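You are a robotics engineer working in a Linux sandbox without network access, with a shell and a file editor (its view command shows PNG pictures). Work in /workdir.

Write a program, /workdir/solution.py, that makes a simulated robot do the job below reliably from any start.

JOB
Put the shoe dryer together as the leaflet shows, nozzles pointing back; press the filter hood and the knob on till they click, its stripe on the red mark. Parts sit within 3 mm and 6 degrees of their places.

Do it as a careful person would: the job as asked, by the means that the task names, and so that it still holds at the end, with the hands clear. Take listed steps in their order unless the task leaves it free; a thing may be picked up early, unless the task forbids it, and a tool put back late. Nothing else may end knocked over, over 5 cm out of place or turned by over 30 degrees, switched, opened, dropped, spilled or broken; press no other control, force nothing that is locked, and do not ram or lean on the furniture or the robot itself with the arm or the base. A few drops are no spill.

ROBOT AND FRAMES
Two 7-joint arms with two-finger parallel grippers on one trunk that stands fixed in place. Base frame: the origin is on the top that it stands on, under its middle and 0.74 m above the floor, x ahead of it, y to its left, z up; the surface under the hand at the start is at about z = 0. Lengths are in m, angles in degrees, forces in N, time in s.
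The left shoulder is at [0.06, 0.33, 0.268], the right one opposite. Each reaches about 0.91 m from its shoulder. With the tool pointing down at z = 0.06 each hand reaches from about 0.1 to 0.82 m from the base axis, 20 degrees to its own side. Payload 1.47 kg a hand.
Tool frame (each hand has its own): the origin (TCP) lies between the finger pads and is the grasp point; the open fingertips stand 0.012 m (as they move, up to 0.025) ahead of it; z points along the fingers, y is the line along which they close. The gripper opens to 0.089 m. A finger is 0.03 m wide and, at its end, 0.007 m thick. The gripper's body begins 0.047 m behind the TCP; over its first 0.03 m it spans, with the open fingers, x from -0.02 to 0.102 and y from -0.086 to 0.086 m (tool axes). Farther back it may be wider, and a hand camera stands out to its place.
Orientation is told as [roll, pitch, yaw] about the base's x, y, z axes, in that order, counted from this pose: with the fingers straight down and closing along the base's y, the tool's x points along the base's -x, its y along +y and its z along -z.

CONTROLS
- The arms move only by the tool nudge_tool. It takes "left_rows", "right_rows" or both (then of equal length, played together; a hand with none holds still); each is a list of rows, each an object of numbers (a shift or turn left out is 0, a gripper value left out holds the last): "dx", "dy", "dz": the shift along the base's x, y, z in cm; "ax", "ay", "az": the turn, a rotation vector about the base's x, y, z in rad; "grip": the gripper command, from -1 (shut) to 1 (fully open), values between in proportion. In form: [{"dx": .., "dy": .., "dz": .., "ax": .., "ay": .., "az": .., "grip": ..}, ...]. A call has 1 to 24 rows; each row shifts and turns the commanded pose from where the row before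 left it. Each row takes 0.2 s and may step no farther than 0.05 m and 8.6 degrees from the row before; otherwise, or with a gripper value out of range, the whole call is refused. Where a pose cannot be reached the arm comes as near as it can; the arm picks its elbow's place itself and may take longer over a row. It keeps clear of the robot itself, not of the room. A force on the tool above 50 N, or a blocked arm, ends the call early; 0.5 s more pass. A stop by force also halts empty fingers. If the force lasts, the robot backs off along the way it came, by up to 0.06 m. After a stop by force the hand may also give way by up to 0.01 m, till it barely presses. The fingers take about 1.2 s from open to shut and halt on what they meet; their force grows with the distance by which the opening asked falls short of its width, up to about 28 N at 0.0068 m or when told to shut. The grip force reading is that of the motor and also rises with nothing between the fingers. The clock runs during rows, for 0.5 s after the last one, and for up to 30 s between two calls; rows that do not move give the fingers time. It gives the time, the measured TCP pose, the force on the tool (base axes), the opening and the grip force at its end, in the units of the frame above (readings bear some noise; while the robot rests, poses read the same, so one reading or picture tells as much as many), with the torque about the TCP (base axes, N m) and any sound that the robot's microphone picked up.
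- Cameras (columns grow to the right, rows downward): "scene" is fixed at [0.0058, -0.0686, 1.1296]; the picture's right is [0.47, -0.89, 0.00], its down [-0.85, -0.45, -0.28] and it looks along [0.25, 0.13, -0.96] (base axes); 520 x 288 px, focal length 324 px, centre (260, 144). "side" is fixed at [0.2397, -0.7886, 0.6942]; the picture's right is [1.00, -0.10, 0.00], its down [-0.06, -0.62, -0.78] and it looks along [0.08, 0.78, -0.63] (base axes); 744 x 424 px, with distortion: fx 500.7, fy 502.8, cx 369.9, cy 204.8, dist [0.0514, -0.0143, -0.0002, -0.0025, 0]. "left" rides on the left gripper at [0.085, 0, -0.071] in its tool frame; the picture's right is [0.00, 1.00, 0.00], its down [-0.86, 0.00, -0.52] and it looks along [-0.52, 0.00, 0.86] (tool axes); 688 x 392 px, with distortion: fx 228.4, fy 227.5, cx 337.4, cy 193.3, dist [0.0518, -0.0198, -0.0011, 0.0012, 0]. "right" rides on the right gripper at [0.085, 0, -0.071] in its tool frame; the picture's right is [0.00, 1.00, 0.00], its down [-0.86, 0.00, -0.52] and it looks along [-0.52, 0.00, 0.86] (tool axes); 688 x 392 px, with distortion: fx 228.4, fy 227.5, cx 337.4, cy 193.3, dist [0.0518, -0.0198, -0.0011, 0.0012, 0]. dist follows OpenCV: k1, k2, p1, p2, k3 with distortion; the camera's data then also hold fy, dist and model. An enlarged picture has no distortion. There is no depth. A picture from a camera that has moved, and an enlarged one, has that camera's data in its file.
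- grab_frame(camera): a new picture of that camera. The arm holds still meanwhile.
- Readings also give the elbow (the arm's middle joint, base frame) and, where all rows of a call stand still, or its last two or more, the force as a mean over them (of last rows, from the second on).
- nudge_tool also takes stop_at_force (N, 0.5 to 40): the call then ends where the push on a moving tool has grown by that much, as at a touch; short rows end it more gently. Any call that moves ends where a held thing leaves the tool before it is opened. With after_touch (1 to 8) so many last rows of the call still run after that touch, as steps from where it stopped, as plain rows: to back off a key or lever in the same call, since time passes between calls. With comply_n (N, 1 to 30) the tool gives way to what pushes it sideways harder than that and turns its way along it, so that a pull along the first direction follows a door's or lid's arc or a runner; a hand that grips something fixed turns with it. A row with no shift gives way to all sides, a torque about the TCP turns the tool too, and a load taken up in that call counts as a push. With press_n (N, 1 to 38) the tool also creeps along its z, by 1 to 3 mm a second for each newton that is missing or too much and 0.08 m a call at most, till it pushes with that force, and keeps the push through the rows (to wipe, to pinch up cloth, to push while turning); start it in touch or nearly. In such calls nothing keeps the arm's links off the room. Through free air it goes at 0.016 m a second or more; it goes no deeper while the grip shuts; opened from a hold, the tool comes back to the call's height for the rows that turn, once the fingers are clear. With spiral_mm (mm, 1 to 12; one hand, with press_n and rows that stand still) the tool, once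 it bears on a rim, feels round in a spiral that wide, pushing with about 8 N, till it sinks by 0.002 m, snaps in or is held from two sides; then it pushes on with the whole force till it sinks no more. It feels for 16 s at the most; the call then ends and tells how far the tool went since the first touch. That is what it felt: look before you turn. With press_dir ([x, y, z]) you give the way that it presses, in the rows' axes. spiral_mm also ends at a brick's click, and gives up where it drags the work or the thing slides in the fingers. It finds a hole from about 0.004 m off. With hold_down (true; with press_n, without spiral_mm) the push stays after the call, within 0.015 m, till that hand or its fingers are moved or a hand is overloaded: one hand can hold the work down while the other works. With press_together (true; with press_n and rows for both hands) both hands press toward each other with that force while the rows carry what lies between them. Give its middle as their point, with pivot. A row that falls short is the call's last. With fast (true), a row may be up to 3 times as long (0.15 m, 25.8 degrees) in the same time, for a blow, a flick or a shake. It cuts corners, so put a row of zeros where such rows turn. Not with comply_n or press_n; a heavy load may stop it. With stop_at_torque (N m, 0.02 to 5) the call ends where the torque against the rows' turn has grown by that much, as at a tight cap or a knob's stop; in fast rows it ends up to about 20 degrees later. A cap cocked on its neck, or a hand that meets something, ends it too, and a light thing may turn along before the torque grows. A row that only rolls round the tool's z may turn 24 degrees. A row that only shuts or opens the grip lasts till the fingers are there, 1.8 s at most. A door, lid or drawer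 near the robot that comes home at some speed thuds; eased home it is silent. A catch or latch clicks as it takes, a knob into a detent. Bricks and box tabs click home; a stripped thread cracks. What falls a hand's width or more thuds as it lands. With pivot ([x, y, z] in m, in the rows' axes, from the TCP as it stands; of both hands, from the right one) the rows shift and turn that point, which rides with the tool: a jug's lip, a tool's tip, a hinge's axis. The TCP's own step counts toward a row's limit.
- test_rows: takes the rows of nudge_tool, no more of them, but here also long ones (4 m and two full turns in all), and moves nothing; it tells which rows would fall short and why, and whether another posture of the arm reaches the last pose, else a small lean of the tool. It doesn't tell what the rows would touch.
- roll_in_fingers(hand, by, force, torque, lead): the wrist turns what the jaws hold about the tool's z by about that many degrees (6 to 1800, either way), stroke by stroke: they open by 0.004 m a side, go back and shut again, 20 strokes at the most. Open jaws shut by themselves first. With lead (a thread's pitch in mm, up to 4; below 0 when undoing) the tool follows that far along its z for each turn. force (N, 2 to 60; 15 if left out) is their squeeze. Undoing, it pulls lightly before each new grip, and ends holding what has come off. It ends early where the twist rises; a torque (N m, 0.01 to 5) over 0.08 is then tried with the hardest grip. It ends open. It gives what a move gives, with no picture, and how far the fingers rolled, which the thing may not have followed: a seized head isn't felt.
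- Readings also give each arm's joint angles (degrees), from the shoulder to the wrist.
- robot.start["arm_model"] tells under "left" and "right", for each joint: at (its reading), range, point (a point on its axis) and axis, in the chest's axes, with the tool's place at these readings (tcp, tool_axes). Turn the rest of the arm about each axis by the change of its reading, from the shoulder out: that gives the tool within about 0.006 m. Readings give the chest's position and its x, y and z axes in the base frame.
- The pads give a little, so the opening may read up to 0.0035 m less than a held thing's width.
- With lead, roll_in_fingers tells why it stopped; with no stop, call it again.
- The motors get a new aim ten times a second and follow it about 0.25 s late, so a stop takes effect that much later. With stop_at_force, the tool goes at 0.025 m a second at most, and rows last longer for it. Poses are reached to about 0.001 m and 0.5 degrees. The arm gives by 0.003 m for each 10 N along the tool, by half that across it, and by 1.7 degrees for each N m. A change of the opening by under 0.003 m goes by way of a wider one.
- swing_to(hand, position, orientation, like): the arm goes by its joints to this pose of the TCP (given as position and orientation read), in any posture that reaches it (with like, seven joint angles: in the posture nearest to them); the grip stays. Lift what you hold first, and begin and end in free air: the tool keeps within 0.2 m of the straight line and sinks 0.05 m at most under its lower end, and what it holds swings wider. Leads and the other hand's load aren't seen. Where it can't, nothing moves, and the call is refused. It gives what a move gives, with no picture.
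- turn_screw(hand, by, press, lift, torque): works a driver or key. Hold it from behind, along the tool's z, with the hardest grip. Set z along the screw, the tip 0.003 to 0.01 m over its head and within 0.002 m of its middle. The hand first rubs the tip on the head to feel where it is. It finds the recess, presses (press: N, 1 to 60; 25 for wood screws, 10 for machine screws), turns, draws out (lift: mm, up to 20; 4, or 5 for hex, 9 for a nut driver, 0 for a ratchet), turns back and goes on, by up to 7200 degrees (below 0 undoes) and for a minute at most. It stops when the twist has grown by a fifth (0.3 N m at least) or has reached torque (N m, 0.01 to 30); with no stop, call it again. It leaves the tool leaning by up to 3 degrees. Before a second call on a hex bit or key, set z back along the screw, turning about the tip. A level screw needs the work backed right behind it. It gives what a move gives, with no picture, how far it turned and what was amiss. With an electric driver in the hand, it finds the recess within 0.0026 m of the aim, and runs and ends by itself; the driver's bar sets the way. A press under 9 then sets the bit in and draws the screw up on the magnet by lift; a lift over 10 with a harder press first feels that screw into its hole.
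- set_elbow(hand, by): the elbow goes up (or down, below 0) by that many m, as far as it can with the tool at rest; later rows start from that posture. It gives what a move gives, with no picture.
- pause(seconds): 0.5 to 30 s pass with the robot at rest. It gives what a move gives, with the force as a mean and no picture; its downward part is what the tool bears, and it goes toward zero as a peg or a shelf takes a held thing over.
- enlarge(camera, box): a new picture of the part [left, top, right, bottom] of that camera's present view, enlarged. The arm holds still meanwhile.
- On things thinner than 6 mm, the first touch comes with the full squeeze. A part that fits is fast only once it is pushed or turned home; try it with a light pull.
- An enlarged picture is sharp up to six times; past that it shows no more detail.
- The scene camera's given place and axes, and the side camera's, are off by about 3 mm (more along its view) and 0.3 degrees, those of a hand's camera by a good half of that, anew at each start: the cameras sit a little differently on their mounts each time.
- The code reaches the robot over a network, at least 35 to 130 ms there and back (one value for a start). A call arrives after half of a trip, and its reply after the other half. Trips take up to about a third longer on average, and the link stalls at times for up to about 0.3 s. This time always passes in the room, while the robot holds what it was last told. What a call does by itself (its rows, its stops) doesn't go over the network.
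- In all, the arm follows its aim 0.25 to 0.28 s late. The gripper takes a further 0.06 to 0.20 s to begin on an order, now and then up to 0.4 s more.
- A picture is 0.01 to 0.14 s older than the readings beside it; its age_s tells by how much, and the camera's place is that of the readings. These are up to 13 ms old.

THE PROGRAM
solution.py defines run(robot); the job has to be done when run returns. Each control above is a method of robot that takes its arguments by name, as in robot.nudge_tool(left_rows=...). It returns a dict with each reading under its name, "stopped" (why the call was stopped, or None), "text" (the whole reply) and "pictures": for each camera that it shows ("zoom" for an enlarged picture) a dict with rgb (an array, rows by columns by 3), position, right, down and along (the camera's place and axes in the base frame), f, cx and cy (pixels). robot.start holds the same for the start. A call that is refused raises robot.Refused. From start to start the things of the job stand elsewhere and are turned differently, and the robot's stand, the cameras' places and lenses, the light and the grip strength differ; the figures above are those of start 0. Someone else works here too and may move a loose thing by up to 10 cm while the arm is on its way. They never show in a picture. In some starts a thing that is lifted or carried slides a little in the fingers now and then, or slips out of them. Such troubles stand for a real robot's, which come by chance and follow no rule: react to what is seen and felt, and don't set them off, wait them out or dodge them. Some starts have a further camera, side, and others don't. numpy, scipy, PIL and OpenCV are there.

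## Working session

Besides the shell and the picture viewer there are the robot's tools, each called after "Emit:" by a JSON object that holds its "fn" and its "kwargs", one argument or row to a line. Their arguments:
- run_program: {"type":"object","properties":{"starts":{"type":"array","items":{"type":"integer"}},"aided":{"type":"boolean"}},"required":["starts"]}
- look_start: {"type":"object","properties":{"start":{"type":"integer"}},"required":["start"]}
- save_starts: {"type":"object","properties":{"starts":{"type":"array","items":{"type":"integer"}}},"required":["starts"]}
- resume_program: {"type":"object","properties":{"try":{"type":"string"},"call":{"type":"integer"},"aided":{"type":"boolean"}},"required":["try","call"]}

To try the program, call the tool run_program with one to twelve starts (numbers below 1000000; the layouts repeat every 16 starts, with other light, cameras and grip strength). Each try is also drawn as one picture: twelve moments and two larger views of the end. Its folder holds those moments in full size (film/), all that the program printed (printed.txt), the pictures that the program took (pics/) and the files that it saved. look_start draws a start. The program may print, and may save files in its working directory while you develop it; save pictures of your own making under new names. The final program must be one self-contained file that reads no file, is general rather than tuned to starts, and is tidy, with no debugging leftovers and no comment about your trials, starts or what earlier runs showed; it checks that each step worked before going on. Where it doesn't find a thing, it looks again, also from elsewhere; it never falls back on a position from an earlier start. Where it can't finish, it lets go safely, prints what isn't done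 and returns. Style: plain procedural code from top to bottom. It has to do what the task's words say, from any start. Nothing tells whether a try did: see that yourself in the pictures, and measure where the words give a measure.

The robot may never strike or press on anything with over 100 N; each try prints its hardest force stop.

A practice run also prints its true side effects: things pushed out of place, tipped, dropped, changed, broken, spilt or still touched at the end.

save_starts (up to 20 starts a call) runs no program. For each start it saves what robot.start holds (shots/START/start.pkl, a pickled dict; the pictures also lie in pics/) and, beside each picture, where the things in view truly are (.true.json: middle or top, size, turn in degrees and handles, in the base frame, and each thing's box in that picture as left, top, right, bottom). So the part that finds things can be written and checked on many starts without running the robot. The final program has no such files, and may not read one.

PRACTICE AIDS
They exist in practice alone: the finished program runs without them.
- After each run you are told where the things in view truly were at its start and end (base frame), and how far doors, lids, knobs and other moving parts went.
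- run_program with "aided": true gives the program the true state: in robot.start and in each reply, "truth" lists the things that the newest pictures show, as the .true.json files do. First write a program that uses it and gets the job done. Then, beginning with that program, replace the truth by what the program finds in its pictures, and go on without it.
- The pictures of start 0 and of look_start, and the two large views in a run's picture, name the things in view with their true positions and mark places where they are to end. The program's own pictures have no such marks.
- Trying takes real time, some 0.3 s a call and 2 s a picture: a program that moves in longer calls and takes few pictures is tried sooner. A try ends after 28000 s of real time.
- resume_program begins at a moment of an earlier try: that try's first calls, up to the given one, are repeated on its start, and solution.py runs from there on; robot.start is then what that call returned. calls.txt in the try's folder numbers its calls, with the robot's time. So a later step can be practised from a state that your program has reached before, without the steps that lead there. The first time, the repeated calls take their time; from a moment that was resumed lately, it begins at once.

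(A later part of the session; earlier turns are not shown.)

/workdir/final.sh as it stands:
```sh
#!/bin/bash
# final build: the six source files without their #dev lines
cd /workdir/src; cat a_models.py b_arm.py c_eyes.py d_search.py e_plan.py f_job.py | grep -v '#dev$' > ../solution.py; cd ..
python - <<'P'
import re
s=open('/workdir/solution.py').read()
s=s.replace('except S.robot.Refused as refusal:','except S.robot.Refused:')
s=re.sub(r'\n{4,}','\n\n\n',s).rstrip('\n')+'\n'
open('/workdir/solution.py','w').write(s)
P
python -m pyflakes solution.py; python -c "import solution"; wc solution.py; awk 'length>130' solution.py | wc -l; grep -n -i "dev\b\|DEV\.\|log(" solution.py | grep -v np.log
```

Emit:
{"fn": "resume_program", "kwargs": {
  "try": "037_start82",
  "call": 1658,
  "aided": true
}}

```text
start 82: the program ran to its end; ended at 4210 s after 414 calls; force stops 0; side effects: none; picture: runs/038_start82/film.png
truly, at the start (base frame, m): shoe dryer base middle [0.35, -0.005, 0.038], turned -90.0 degrees; short air tube middle [0.188, 0.327, 0.045], turned -155.0 degrees; shoe nozzle middle [0.413, 0.348, 0.043], turned -51.0 degrees; long air tube middle [0.52, 0.312, 0.07], turned 88.0 degrees; shoe nozzle middle [0.323, 0.236, 0.043], turned -84.0 degrees; long air tube middle [0.406, -0.302, 0.07], turned -160.0 degrees; shoe nozzle middle [0.166, -0.235, 0.043], turned 141.0 degrees; short air tube middle [0.498, -0.402, 0.045], turned -34.0 degrees; shoe nozzle middle [0.315, -0.398, 0.043], turned 131.0 degrees; air filter middle [0.133, 0.226, 0.01], turned -122.0 degrees; scent cartridge middle [0.469, -0.014, 0.02], turned -96.0 degrees; filter hood middle [0.112, 0.008, 0.013], turned 117.0 degrees; timer knob middle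 [0.216, -0.067, 0.009], turned 34.0 degrees; leaflet middle [0.615, -0.001, 0.133], turned -85.0 degrees
truly, at the end (base frame, m): shoe dryer base middle [0.349, -0.006, 0.038], turned -90.0 degrees; short air tube middle [0.389, 0.111, 0.101], turned 90.0 degrees; shoe nozzle middle [0.41, 0.111, 0.174], turned -90.0 degrees; long air tube middle [0.389, 0.034, 0.126], turned 91.0 degrees; shoe nozzle middle [0.41, 0.034, 0.224], turned -89.0 degrees; long air tube middle [0.389, -0.044, 0.126], turned -90.0 degrees; shoe nozzle middle [0.41, -0.122, 0.174], turned -89.0 degrees; short air tube middle [0.39, -0.122, 0.101], turned 91.0 degrees; shoe nozzle middle [0.41, -0.044, 0.224], turned -89.0 degrees; air filter middle [0.307, 0.083, 0.066], turned -90.0 degrees; scent cartridge middle [0.307, -0.018, 0.076], turned -72.0 degrees; filter hood middle [0.307, 0.082, 0.069], turned 90.0 degrees; timer knob middle [0.308, -0.101, 0.065], turned -89.0 degrees; new brush middle [0.41, -0.515, 0.063], turned 0.0 degrees; end cap middle [0.285, -0.66, 0.095], turned 90.0 degrees; shaft spacer middle [0.285, -0.68, 0.095], turned 90.0 degrees
Trouble: the nozzle slipped from the fingers
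Trouble: the nozzle slipped from the fingers
```

```bash
cd /workdir; python dev/ev.py 038 | grep -v travel | cut -c1-190 | head -50; grep -h "sweep" runs/038_start82/log.txt | cut -c1-200
```

```text
### 038_start82 [411 4210s]   
                    [70 3536s] found [ 427. -240.8 18.8 80.1 86.4 -90.5] E(1 0 1|4 tilt89)
   nozzle right     [72 3536s] ==== nozzle right cost 37.82 lean -30 width 40 final False [ 407.6 -298.9] [ 572. -432. 0. 0. 0. 180.]
   nozzle left      [100 3606s] ==== nozzle left cost 18.95 lean (180, 60, 8, 0, 16) width 53.0 final False [ 427. -240.8] [ 363.6 298. 0. 0. 0. -150. ]
   nozzle left      [105 3621s] look -0.09 [-0.1 -0.2] 0.88 473 roomy False E(1 0 1|4 tilt89)
   nozzle left      [111 3630s] closed 51.5 27.2 [ 0.2 3.1 0.5 2. -0.1 -0. ] 0.83 E(1 0 1|6 tilt89)
   nozzle left      [113 3636s] nudge_tool heard: thud | stopped in row 13 (left hand): the held thing left the tool; the commanded pose is now the measured one
   nozzle left      [113 3636s] TROUBLE the nozzle slipped from the fingers
   nozzle left      [185 3774s] found [ 416.5 -259. 18.7 63. 87.2 -111.7] E(0 -1 1|-13 tilt89)
   nozzle left      [189 3788s] ==== nozzle left cost 18.83 lean (180, 60, 8, 0, 16) width 53.0 final False [ 416.5 -259. ] [ 361.6 296. 0. 0. 0. -150. ]
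   nozzle left      [196 3805s] look 0.25 [-0.4 0.2] 0.86 473 roomy True E(0 0 1|-12 tilt89)
   nozzle left      [202 3814s] closed 51.9 27.2 [ 0. 0.6 -0.3 0.4 -0. -0. ] 0.81 E(0 0 1|-12 tilt89)
   nozzle left      [204 3818s] nudge_tool stopped in row 7 (left hand): the held thing left the tool; the commanded pose is now the measured one
   nozzle left      [204 3818s] TROUBLE the nozzle slipped from the fingers
   nozzle left      [274 3955s] found [ 400.8 -186.1 19.1 82.3 -86.5 -10.7] E(0 1 1|-7 tilt89)
   nozzle right     [276 3955s] ==== nozzle right cost 12.97 lean (0, 60, 8, 0, 16) width 53.0 final False [ 400.8 -186.1] [ 369.6 -308. 0. 0. 0. -30. ]
   nozzle right     [284 3983s] look 0.06 [0. 0.6] 0.86 474 roomy True E(0 1 1|-7 tilt89)
   nozzle right     [290 3992s] closed 51.9 27.5 [-0.1 2.3 0.1 0.3 0. 0. ] 0.82 E(0 1 1|-7 tilt89)
   nozzle right     [407 4202s] check [-0.4 -0.8 1.2 -0.1 0.7 -0.7] 0.72 cartridge 265 E(0 0 0|12)
```

View /workdir/runs/038_start82/film.png

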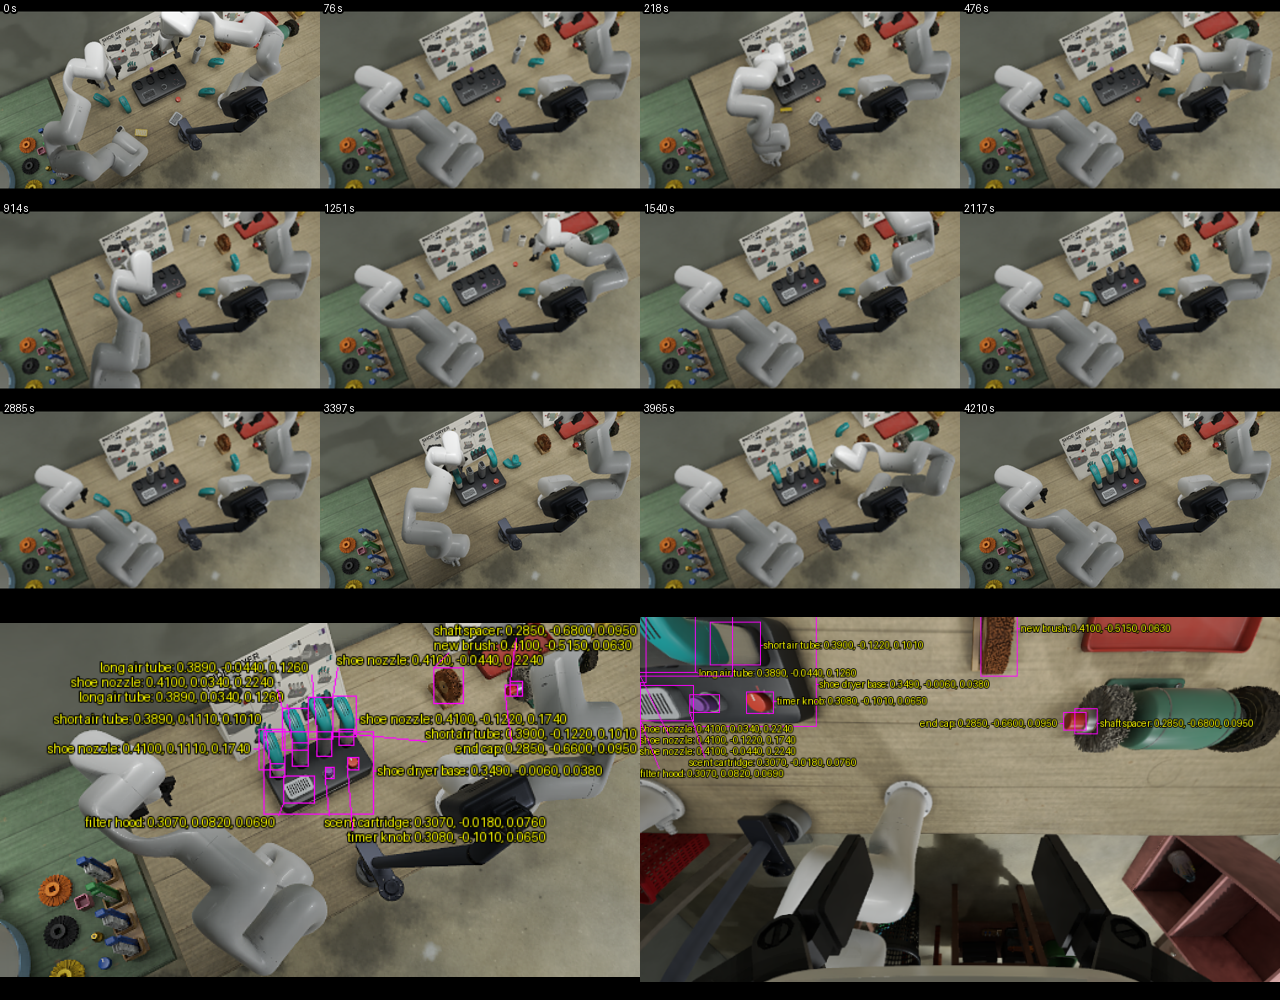

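```bash
cd /workdir; cp -r src src_039; ./final.sh; python dev/lint.py; cp solution.py final_039.py; diff final_037.py final_039.py; md5sum solution.py
```

```text
 1661 11084 83432 solution.py
0
unused globals ['run']
base_shape shadows {'at'}
tips_ahead shadows {'opening'}
seen_edges shadows {'at'}
fit shadows {'calibrate'}
clutter_map unused {'layer'}
fallen_grasps shadows {'at'}
strain shadows {'at'}
effort shadows {'at'}
moves shadows {'at'}
onward_efforts shadows {'at'}
righting_moves shadows {'at'}
route shadows {'at'}
travel shadows {'at'}
fallen_poses shadows {'at'}
pick shadows {'at'}
first_in_reach shadows {'at'}
attrs never read []
1139c1139
<                     if not within_base(kind, at):
---
>                     if not is_taken(kind, at):
1144,1145c1144,1148
< def within_base(kind, T):
<     return (BASE.pieces[0].planes @ np.r_[moved(inv(S.base.pose) @ T, kind.middle), 1]).max() < 0
---
> def is_taken(kind, T):
>     """Whether a part at this pose would lie inside the base, or be one that has been found already."""
>     middle = moved(T, kind.middle)
>     known = any(thing.kind is kind and norm(middle_of(thing) - middle) < 20 for thing in S.things)
>     return known or (BASE.pieces[0].planes @ np.r_[moved(inv(S.base.pose), middle), 1]).max() < 0
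1157c1160
<     poses.append((0 if within_base(kind, T) else likeness(sharp, kind, T, S.things)[0] - 0.04, T))
---
>     poses.append((0 if is_taken(kind, T) else likeness(sharp, kind, T, S.things)[0] - 0.04, T))
1456,1458c1459,1462
< def push_free(thing):
<     """Move a part that the fingers can't get around toward open ground, and inspect it there."""
<     for sweep in sweeps(thing):
---
> def push_free(stuck):
>     """Move a part that the fingers can't get around, or else a loose one beside it, toward open ground. Inspect it there."""
>     beside = [thing for thing in but(stuck, S.base) if thing.place is None and norm(middle_of(thing) - middle_of(stuck)) < 90]
>     for thing, sweep in ((thing, sweep) for thing in [stuck] + beside for sweep in sweeps(thing)):
1464c1468
<         raise Trouble(f"there is no way to the {thing.kind.name}")
---
>         raise Trouble(f"there is no way to the {stuck.kind.name}")
072b3a410a370712d61411ce9b4a0cd6  solution.py
python3.13: No module named pyflakes
```

Emit:
{"fn": "run_program", "kwargs": {
  "starts": [96,97,98,99,100,101,102,103]
}}

```text
start 96: the program ran to its end; ended at 882 s after 514 calls; force stops 0; side effects: none; picture: runs/039_start96/film.png
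truly, at the start (base frame, m): shoe dryer base middle [0.27, 0.039, 0.038], turned 135.0 degrees; short air tube middle [0.331, 0.279, 0.045], turned 39.0 degrees; shoe nozzle middle [0.377, 0.424, 0.043], turned 105.0 degrees; long air tube middle [0.322, 0.501, 0.07], turned -103.0 degrees; shoe nozzle middle [0.426, 0.329, 0.043], turned 77.0 degrees; long air tube middle [0.505, -0.238, 0.07], turned -133.0 degrees; shoe nozzle middle [0.267, -0.193, 0.043], turned -116.0 degrees; short air tube middle [0.299, -0.372, 0.045], turned 24.0 degrees; shoe nozzle middle [0.358, -0.229, 0.043], turned -179.0 degrees; air filter middle [0.173, 0.251, 0.01], turned 164.0 degrees; scent cartridge middle [0.244, -0.266, 0.02], turned 31.0 degrees; filter hood middle [0.636, 0.42, 0.013], turned -82.0 degrees; timer knob middle [0.552, -0.307, 0.009], turned 179.0 degrees; leaflet middle [0.62, 0.091, 0.133], turned -91.0 degrees
truly, at the end (base frame, m): shoe dryer base middle [0.27, 0.039, 0.038], turned 135.0 degrees; short air tube middle [0.159, 0.094, 0.101], turned 135.0 degrees; shoe nozzle middle [0.256, -0.031, 0.224], turned 135.0 degrees; long air tube middle [0.27, -0.017, 0.126], turned 135.0 degrees; shoe nozzle middle [0.2, 0.024, 0.224], turned 135.0 degrees; long air tube middle [0.214, 0.038, 0.126], turned 136.0 degrees; shoe nozzle middle [0.311, -0.087, 0.174], turned 135.0 degrees; short air tube middle [0.325, -0.072, 0.101], turned -45.0 degrees; shoe nozzle middle [0.144, 0.079, 0.174], turned 135.0 degrees; air filter middle [0.363, 0.007, 0.066], turned 135.0 degrees; scent cartridge middle [0.291, 0.077, 0.076], turned 34.0 degrees; filter hood middle [0.362, 0.007, 0.069], turned -45.0 degrees; timer knob middle [0.233, 0.136, 0.065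], turned 136.0 degrees; end cap middle [0.285, -0.61, 0.095], turned 90.0 degrees; shaft spacer middle [0.285, -0.63, 0.095], turned 90.0 degrees; new brush middle [0.41, -0.465, 0.063], turned 0.0 degrees

start 97: the program ran to its end; ended at 1643 s after 866 calls; force stops 0; side effects: none; picture: runs/039_start97/film.png
truly, at the start (base frame, m): shoe dryer base middle [0.173, 0.075, 0.038], turned 98.0 degrees; short air tube middle [0.457, 0.515, 0.045], turned -158.0 degrees; shoe nozzle middle [0.406, 0.402, 0.043], turned 64.0 degrees; long air tube middle [0.304, 0.582, 0.07], turned 148.0 degrees; shoe nozzle middle [0.255, 0.406, 0.043], turned -60.0 degrees; long air tube middle [0.308, -0.163, 0.07], turned 37.0 degrees; shoe nozzle middle [0.369, -0.044, 0.043], turned 125.0 degrees; short air tube middle [0.411, -0.149, 0.045], turned 28.0 degrees; shoe nozzle middle [0.331, -0.261, 0.043], turned 152.0 degrees; air filter middle [0.222, 0.516, 0.01], turned 106.0 degrees; scent cartridge middle [0.337, 0.134, 0.02], turned 138.0 degrees; filter hood middle [0.025, 0.456, 0.013], turned -33.0 degrees; timer knob middle [0.021, -0.132, 0.009], turned -166.0 degrees; wall brush middle [0.086, 0.835, 0.096], turned -90.0 degrees; wall brush middle [0.011, 0.835, 0.096], turned -90.0 degrees; lint filter middle [0.166, 0.835, 0.096], turned -90.0 degrees
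truly, at the end (base frame, m): shoe dryer base middle [0.173, 0.075, 0.038], turned 98.0 degrees; short air tube middle [0.15, -0.047, 0.101], turned 98.0 degrees; shoe nozzle middle [0.097, 0.182, 0.174], turned 98.0 degrees; long air tube middle [0.128, 0.108, 0.126], turned 98.0 degrees; shoe nozzle middle [0.108, 0.105, 0.224], turned 98.0 degrees; long air tube middle [0.14, 0.031, 0.126], turned -82.0 degrees; shoe nozzle middle [0.13, -0.05, 0.174], turned 98.0 degrees; short air tube middle [0.117, 0.185, 0.101], turned -82.0 degrees; shoe nozzle middle [0.119, 0.029, 0.224], turned 97.0 degrees; air filter middle [0.227, -0.007, 0.066], turned 98.0 degrees; scent cartridge middle [0.213, 0.093, 0.076], turned 88.0 degrees; filter hood middle [0.227, -0.006, 0.069], turned 98.0 degrees; timer knob middle [0.202, 0.175, 0.065], turned 98.0 degrees; end cap middle [0.185, -0.51, 0.095], turned 90.0 degrees; shaft spacer middle [0.185, -0.53, 0.095], turned 90.0 degrees; worn brush middle [0.185, -0.556, 0.095], turned -90.0 degrees
Trouble: the long tube slipped from the fingers
Trouble: the long tube slipped from the fingers
Trouble: the nozzle is not where it was seen

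start 98: the program ran to its end; ended at 847 s after 516 calls; force stops 0; side effects: none; picture: runs/039_start98/film.png
truly, at the start (base frame, m): shoe dryer base middle [0.35, -0.005, 0.038], turned -90.0 degrees; short air tube middle [0.188, 0.327, 0.045], turned -155.0 degrees; shoe nozzle middle [0.413, 0.348, 0.043], turned -51.0 degrees; long air tube middle [0.52, 0.312, 0.07], turned 88.0 degrees; shoe nozzle middle [0.323, 0.236, 0.043], turned -84.0 degrees; long air tube middle [0.406, -0.302, 0.07], turned -160.0 degrees; shoe nozzle middle [0.166, -0.235, 0.043], turned 141.0 degrees; short air tube middle [0.498, -0.402, 0.045], turned -34.0 degrees; shoe nozzle middle [0.315, -0.398, 0.043], turned 131.0 degrees; air filter middle [0.133, 0.226, 0.01], turned -122.0 degrees; scent cartridge middle [0.469, -0.014, 0.02], turned -96.0 degrees; filter hood middle [0.112, 0.008, 0.013], turned 117.0 degrees; timer knob middle [0.216, -0.067, 0.009], turned 34.0 degrees; leaflet middle [0.615, -0.001, 0.133], turned -85.0 degrees
truly, at the end (base frame, m): shoe dryer base middle [0.35, -0.005, 0.038], turned -90.0 degrees; short air tube middle [0.39, 0.112, 0.101], turned -90.0 degrees; shoe nozzle middle [0.41, -0.044, 0.224], turned -90.0 degrees; long air tube middle [0.39, 0.034, 0.126], turned -89.0 degrees; shoe nozzle middle [0.41, 0.112, 0.174], turned -90.0 degrees; long air tube middle [0.39, -0.044, 0.126], turned -90.0 degrees; shoe nozzle middle [0.411, -0.122, 0.174], turned -90.0 degrees; short air tube middle [0.39, -0.122, 0.101], turned 90.0 degrees; shoe nozzle middle [0.41, 0.034, 0.224], turned -89.0 degrees; air filter middle [0.308, 0.082, 0.066], turned 90.0 degrees; scent cartridge middle [0.308,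 -0.017, 0.076], turned 59.0 degrees; filter hood middle [0.308, 0.083, 0.069], turned 90.0 degrees; timer knob middle [0.308, -0.1, 0.065], turned -89.0 degrees; new brush middle [0.41, -0.515, 0.063], turned 0.0 degrees; end cap middle [0.285, -0.66, 0.095], turned 90.0 degrees; shaft spacer middle [0.285, -0.68, 0.095], turned 90.0 degrees

start 99: the program ran to its end; ended at 1046 s after 602 calls; force stops 0; side effects: none; picture: runs/039_start99/film.png
truly, at the start (base frame, m): shoe dryer base middle [0.375, 0.022, 0.038], turned -98.0 degrees; short air tube middle [0.325, 0.324, 0.045], turned 175.0 degrees; shoe nozzle middle [0.418, 0.43, 0.043], turned 43.0 degrees; long air tube middle [0.444, 0.255, 0.07], turned 1.0 degrees; shoe nozzle middle [0.33, 0.232, 0.043], turned -80.0 degrees; long air tube middle [0.527, -0.208, 0.07], turned -57.0 degrees; shoe nozzle middle [0.352, -0.272, 0.043], turned -155.0 degrees; short air tube middle [0.244, -0.243, 0.045], turned 141.0 degrees; shoe nozzle middle [0.488, -0.304, 0.043], turned 55.0 degrees; air filter middle [0.209, 0.073, 0.01], turned 121.0 degrees; scent cartridge middle [0.383, -0.404, 0.02], turned -138.0 degrees; filter hood middle [0.193, 0.398, 0.013], turned -134.0 degrees; timer knob middle [0.227, -0.371, 0.009], turned 85.0 degrees; leaflet middle [0.628, 0.077, 0.133], turned -93.0 degrees; new brush middle [0.41, -0.515, 0.063], turned 0.0 degrees; wheel cradle middle [0.41, -0.515, 0.013], turned -90.0 degrees
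truly, at the end (base frame, m): shoe dryer base middle [0.375, 0.022, 0.038], turned -98.0 degrees; short air tube middle [0.43, 0.132, 0.101], turned -98.0 degrees; shoe nozzle middle [0.44, 0.052, 0.224], turned -98.0 degrees; long air tube middle [0.409, -0.022, 0.126], turned 82.0 degrees; shoe nozzle middle [0.45, 0.129, 0.174], turned -97.0 degrees; long air tube middle [0.42, 0.055, 0.126], turned -98.0 degrees; shoe nozzle middle [0.429, -0.025, 0.224], turned -98.0 degrees; short air tube middle [0.398, -0.1, 0.101], turned 82.0 degrees; shoe nozzle middle [0.418, -0.103, 0.174], turned -97.0 degrees; air filter middle [0.346, 0.115, 0.066], turned 82.0 degrees; scent cartridge middle [0.331, 0.016, 0.076], turned -61.0 degrees; filter hood middle [0.345, 0.115, 0.069], turned -98.0 degrees; timer knob middle [0.32, -0.067, 0.065], turned -97.0 degrees; new brush middle [0.41, -0.515, 0.063], turned 0.0 degrees; end cap middle [0.285, -0.66, 0.095], turned 90.0 degrees; shaft spacer middle [0.285, -0.68, 0.095], turned 90.0 degrees
Trouble: the filter is not where it was seen

start 100: the program ran to its end; ended at 1046 s after 590 calls; force stops 0; side effects: none; picture: runs/039_start100/film.png
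truly, at the start (base frame, m): shoe dryer base middle [0.38, -0.01, 0.038], turned -86.0 degrees; short air tube middle [0.487, 0.274, 0.045], turned -164.0 degrees; shoe nozzle middle [0.394, 0.368, 0.043], turned 45.0 degrees; long air tube middle [0.408, 0.229, 0.07], turned -27.0 degrees; shoe nozzle middle [0.242, 0.231, 0.043], turned -156.0 degrees; long air tube middle [0.193, -0.234, 0.07], turned 143.0 degrees; shoe nozzle middle [0.402, -0.284, 0.043], turned 67.0 degrees; short air tube middle [0.421, -0.423, 0.045], turned 175.0 degrees; shoe nozzle middle [0.27, -0.405, 0.043], turned 48.0 degrees; air filter middle [0.172, -0.016, 0.01], turned 10.0 degrees; scent cartridge middle [0.59, -0.283, 0.02], turned -117.0 degrees; filter hood middle [0.222, 0.095, 0.013], turned 114.0 degrees; timer knob middle [0.172, -0.104, 0.009], turned -174.0 degrees; leaflet middle [0.629, 0.016, 0.133], turned -90.0 degrees; new brush middle [0.41, -0.515, 0.063], turned 0.0 degrees; wheel cradle middle [0.41, -0.515, 0.013], turned -90.0 degrees
truly, at the end (base frame, m): shoe dryer base middle [0.38, -0.01, 0.038], turned -86.0 degrees; short air tube middle [0.411, 0.11, 0.101], turned -86.0 degrees; shoe nozzle middle [0.432, 0.111, 0.174], turned -86.0 degrees; long air tube middle [0.417, 0.032, 0.126], turned 94.0 degrees; shoe nozzle middle [0.438, 0.034, 0.224], turned -85.0 degrees; long air tube middle [0.422, -0.046, 0.126], turned -86.0 degrees; shoe nozzle middle [0.443, -0.044, 0.224], turned -86.0 degrees; short air tube middle [0.429, -0.124, 0.101], turned -86.0 degrees; shoe nozzle middle [0.449, -0.122, 0.174], turned -86.0 degrees; air filter middle [0.332, 0.075, 0.066], turned -86.0 degrees; scent cartridge middle [0.339, -0.024, 0.076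], turned 94.0 degrees; filter hood middle [0.332, 0.075, 0.069], turned -86.0 degrees; timer knob middle [0.345, -0.107, 0.065], turned -86.0 degrees; new brush middle [0.41, -0.515, 0.063], turned 0.0 degrees; end cap middle [0.285, -0.66, 0.095], turned 90.0 degrees; shaft spacer middle [0.285, -0.68, 0.095], turned 90.0 degrees
Trouble: the nozzle is not where it was seen

start 101: the program ran to its end; ended at 906 s after 538 calls; force stops 0; side effects: none; picture: runs/039_start101/film.png
truly, at the start (base frame, m): shoe dryer base middle [0.338, -0.077, 0.038], turned -91.0 degrees; short air tube middle [0.386, 0.349, 0.045], turned -50.0 degrees; shoe nozzle middle [0.355, 0.214, 0.043], turned 112.0 degrees; long air tube middle [0.483, 0.037, 0.07], turned -74.0 degrees; shoe nozzle middle [0.397, 0.123, 0.043], turned -98.0 degrees; long air tube middle [0.065, -0.445, 0.07], turned 156.0 degrees; shoe nozzle middle [0.274, -0.319, 0.043], turned -30.0 degrees; short air tube middle [0.542, -0.472, 0.045], turned 29.0 degrees; shoe nozzle middle [0.242, -0.445, 0.043], turned 68.0 degrees; air filter middle [0.513, 0.217, 0.01], turned -97.0 degrees; scent cartridge middle [0.185, -0.145, 0.02], turned -175.0 degrees; filter hood middle [0.237, 0.31, 0.013], turned 98.0 degrees; timer knob middle [0.192, -0.27, 0.009], turned 4.0 degrees; leaflet middle [0.639, -0.07, 0.133], turned -91.0 degrees; new brush middle [0.41, -0.615, 0.063], turned 0.0 degrees
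truly, at the end (base frame, m): shoe dryer base middle [0.338, -0.077, 0.038], turned -91.0 degrees; short air tube middle [0.38, 0.039, 0.101], turned 89.0 degrees; shoe nozzle middle [0.4, -0.04, 0.224], turned -92.0 degrees; long air tube middle [0.377, -0.117, 0.126], turned 89.0 degrees; shoe nozzle middle [0.398, -0.117, 0.224], turned -91.0 degrees; long air tube middle [0.379, -0.039, 0.126], turned 88.0 degrees; shoe nozzle middle [0.395, -0.196, 0.174], turned -91.0 degrees; short air tube middle [0.375, -0.195, 0.101], turned -91.0 degrees; shoe nozzle middle [0.401, 0.039, 0.174], turned -90.0 degrees; air filter middle [0.297, 0.011, 0.066], turned 89.0 degrees; scent cartridge middle [0.295, -0.089, 0.076], turned 175.0 degrees; filter hood middle [0.298, 0.012, 0.069], turned 88.0 degrees; timer knob middle [0.294, -0.171, 0.065], turned -92.0 degrees; lint filter middle [0.266, 0.585, 0.096], turned -90.0 degrees; wall brush middle [0.336, 0.585, 0.096], turned -90.0 degrees; wall brush middle [0.186, 0.585, 0.096], turned -90.0 degrees

start 102: the program ran to its end; ended at 1139 s after 627 calls; force stops 0; side effects: none; picture: runs/039_start102/film.png
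truly, at the start (base frame, m): shoe dryer base middle [0.406, -0.074, 0.038], turned -93.0 degrees; short air tube middle [0.303, 0.195, 0.045], turned -122.0 degrees; shoe nozzle middle [0.42, 0.29, 0.043], turned 99.0 degrees; long air tube middle [0.387, 0.177, 0.07], turned -108.0 degrees; shoe nozzle middle [0.564, 0.19, 0.043], turned -144.0 degrees; long air tube middle [0.473, -0.344, 0.07], turned 71.0 degrees; shoe nozzle middle [0.365, -0.293, 0.043], turned -96.0 degrees; short air tube middle [0.263, -0.386, 0.045], turned -33.0 degrees; shoe nozzle middle [0.576, -0.412, 0.043], turned -145.0 degrees; air filter middle [0.179, -0.074, 0.01], turned -122.0 degrees; scent cartridge middle [0.206, -0.493, 0.02], turned 120.0 degrees; filter hood middle [0.148, 0.206, 0.013], turned -121.0 degrees; timer knob middle [0.227, -0.198, 0.009], turned -89.0 degrees; leaflet middle [0.628, -0.101, 0.133], turned -90.0 degrees; new brush middle [0.41, -0.615, 0.063], turned 0.0 degrees; wheel cradle middle [0.41, -0.615, 0.013], turned -90.0 degrees
truly, at the end (base frame, m): shoe dryer base middle [0.405, -0.074, 0.038], turned -93.0 degrees; short air tube middle [0.451, 0.041, 0.101], turned 87.0 degrees; shoe nozzle middle [0.468, -0.039, 0.224], turned -93.0 degrees; long air tube middle [0.447, -0.038, 0.126], turned 87.0 degrees; shoe nozzle middle [0.472, 0.039, 0.174], turned -93.0 degrees; long air tube middle [0.443, -0.115, 0.126], turned -92.0 degrees; shoe nozzle middle [0.46, -0.194, 0.174], turned -93.0 degrees; short air tube middle [0.44, -0.193, 0.101], turned -93.0 degrees; shoe nozzle middle [0.464, -0.116, 0.224], turned -92.0 degrees; air filter middle [0.368, 0.016, 0.066], turned -93.0 degrees; scent cartridge middle [0.363, -0.084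, 0.076], turned -167.0 degrees; filter hood middle [0.368, 0.016, 0.069], turned -93.0 degrees; timer knob middle [0.359, -0.167, 0.065], turned -93.0 degrees; lint filter middle [0.266, 0.585, 0.096], turned -90.0 degrees; wall brush middle [0.336, 0.585, 0.096], turned -90.0 degrees; wall brush middle [0.186, 0.585, 0.096], turned -90.0 degrees
Trouble: the nozzle slipped from the fingers

start 103: the program ran to its end; ended at 1155 s after 656 calls; force stops 0; side effects: none; picture: runs/039_start103/film.png
truly, at the start (base frame, m): shoe dryer base middle [0.34, 0.033, 0.038], turned 173.0 degrees; short air tube middle [0.193, 0.278, 0.045], turned -8.0 degrees; shoe nozzle middle [0.109, 0.209, 0.043], turned 95.0 degrees; long air tube middle [0.386, 0.436, 0.07], turned 157.0 degrees; shoe nozzle middle [0.43, 0.32, 0.043], turned 153.0 degrees; long air tube middle [0.598, -0.209, 0.07], turned 134.0 degrees; shoe nozzle middle [0.43, -0.199, 0.043], turned 177.0 degrees; short air tube middle [0.354, -0.149, 0.045], turned -109.0 degrees; shoe nozzle middle [0.311, -0.308, 0.043], turned -174.0 degrees; air filter middle [0.429, 0.214, 0.01], turned 158.0 degrees; scent cartridge middle [0.275, -0.149, 0.02], turned 36.0 degrees; filter hood middle [0.3, 0.38, 0.013], turned 84.0 degrees; timer knob middle [0.162, -0.178, 0.009], turned -26.0 degrees; leaflet middle [0.629, 0.077, 0.133], turned -92.0 degrees
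truly, at the end (base frame, m): shoe dryer base middle [0.34, 0.032, 0.038], turned 173.0 degrees; short air tube middle [0.218, 0.008, 0.101], turned 173.0 degrees; shoe nozzle middle [0.293, -0.023, 0.224], turned 173.0 degrees; long air tube middle [0.374, -0.012, 0.126], turned -7.0 degrees; shoe nozzle middle [0.371, -0.033, 0.224], turned 173.0 degrees; long air tube middle [0.296, -0.003, 0.126], turned 173.0 degrees; shoe nozzle middle [0.448, -0.043, 0.174], turned 172.0 degrees; short air tube middle [0.45, -0.022, 0.101], turned 173.0 degrees; shoe nozzle middle [0.216, -0.013, 0.174], turned 173.0 degrees; air filter middle [0.433, 0.063, 0.066], turned -7.0 degrees; scent cartridge middle [0.333, 0.076, 0.076], turned 29.0 degrees; filter hood middle [0.432, 0.063, 0.069], turned 173.0 degrees; timer knob middle [0.251, 0.086, 0.065], turned 173.0 degrees; end cap middle [0.285, -0.61, 0.095], turned 90.0 degrees; shaft spacer middle [0.285, -0.63, 0.095], turned 90.0 degrees; new brush middle [0.41, -0.465, 0.063], turned 0.0 degrees
Trouble: the nozzle is not where it was seen
```

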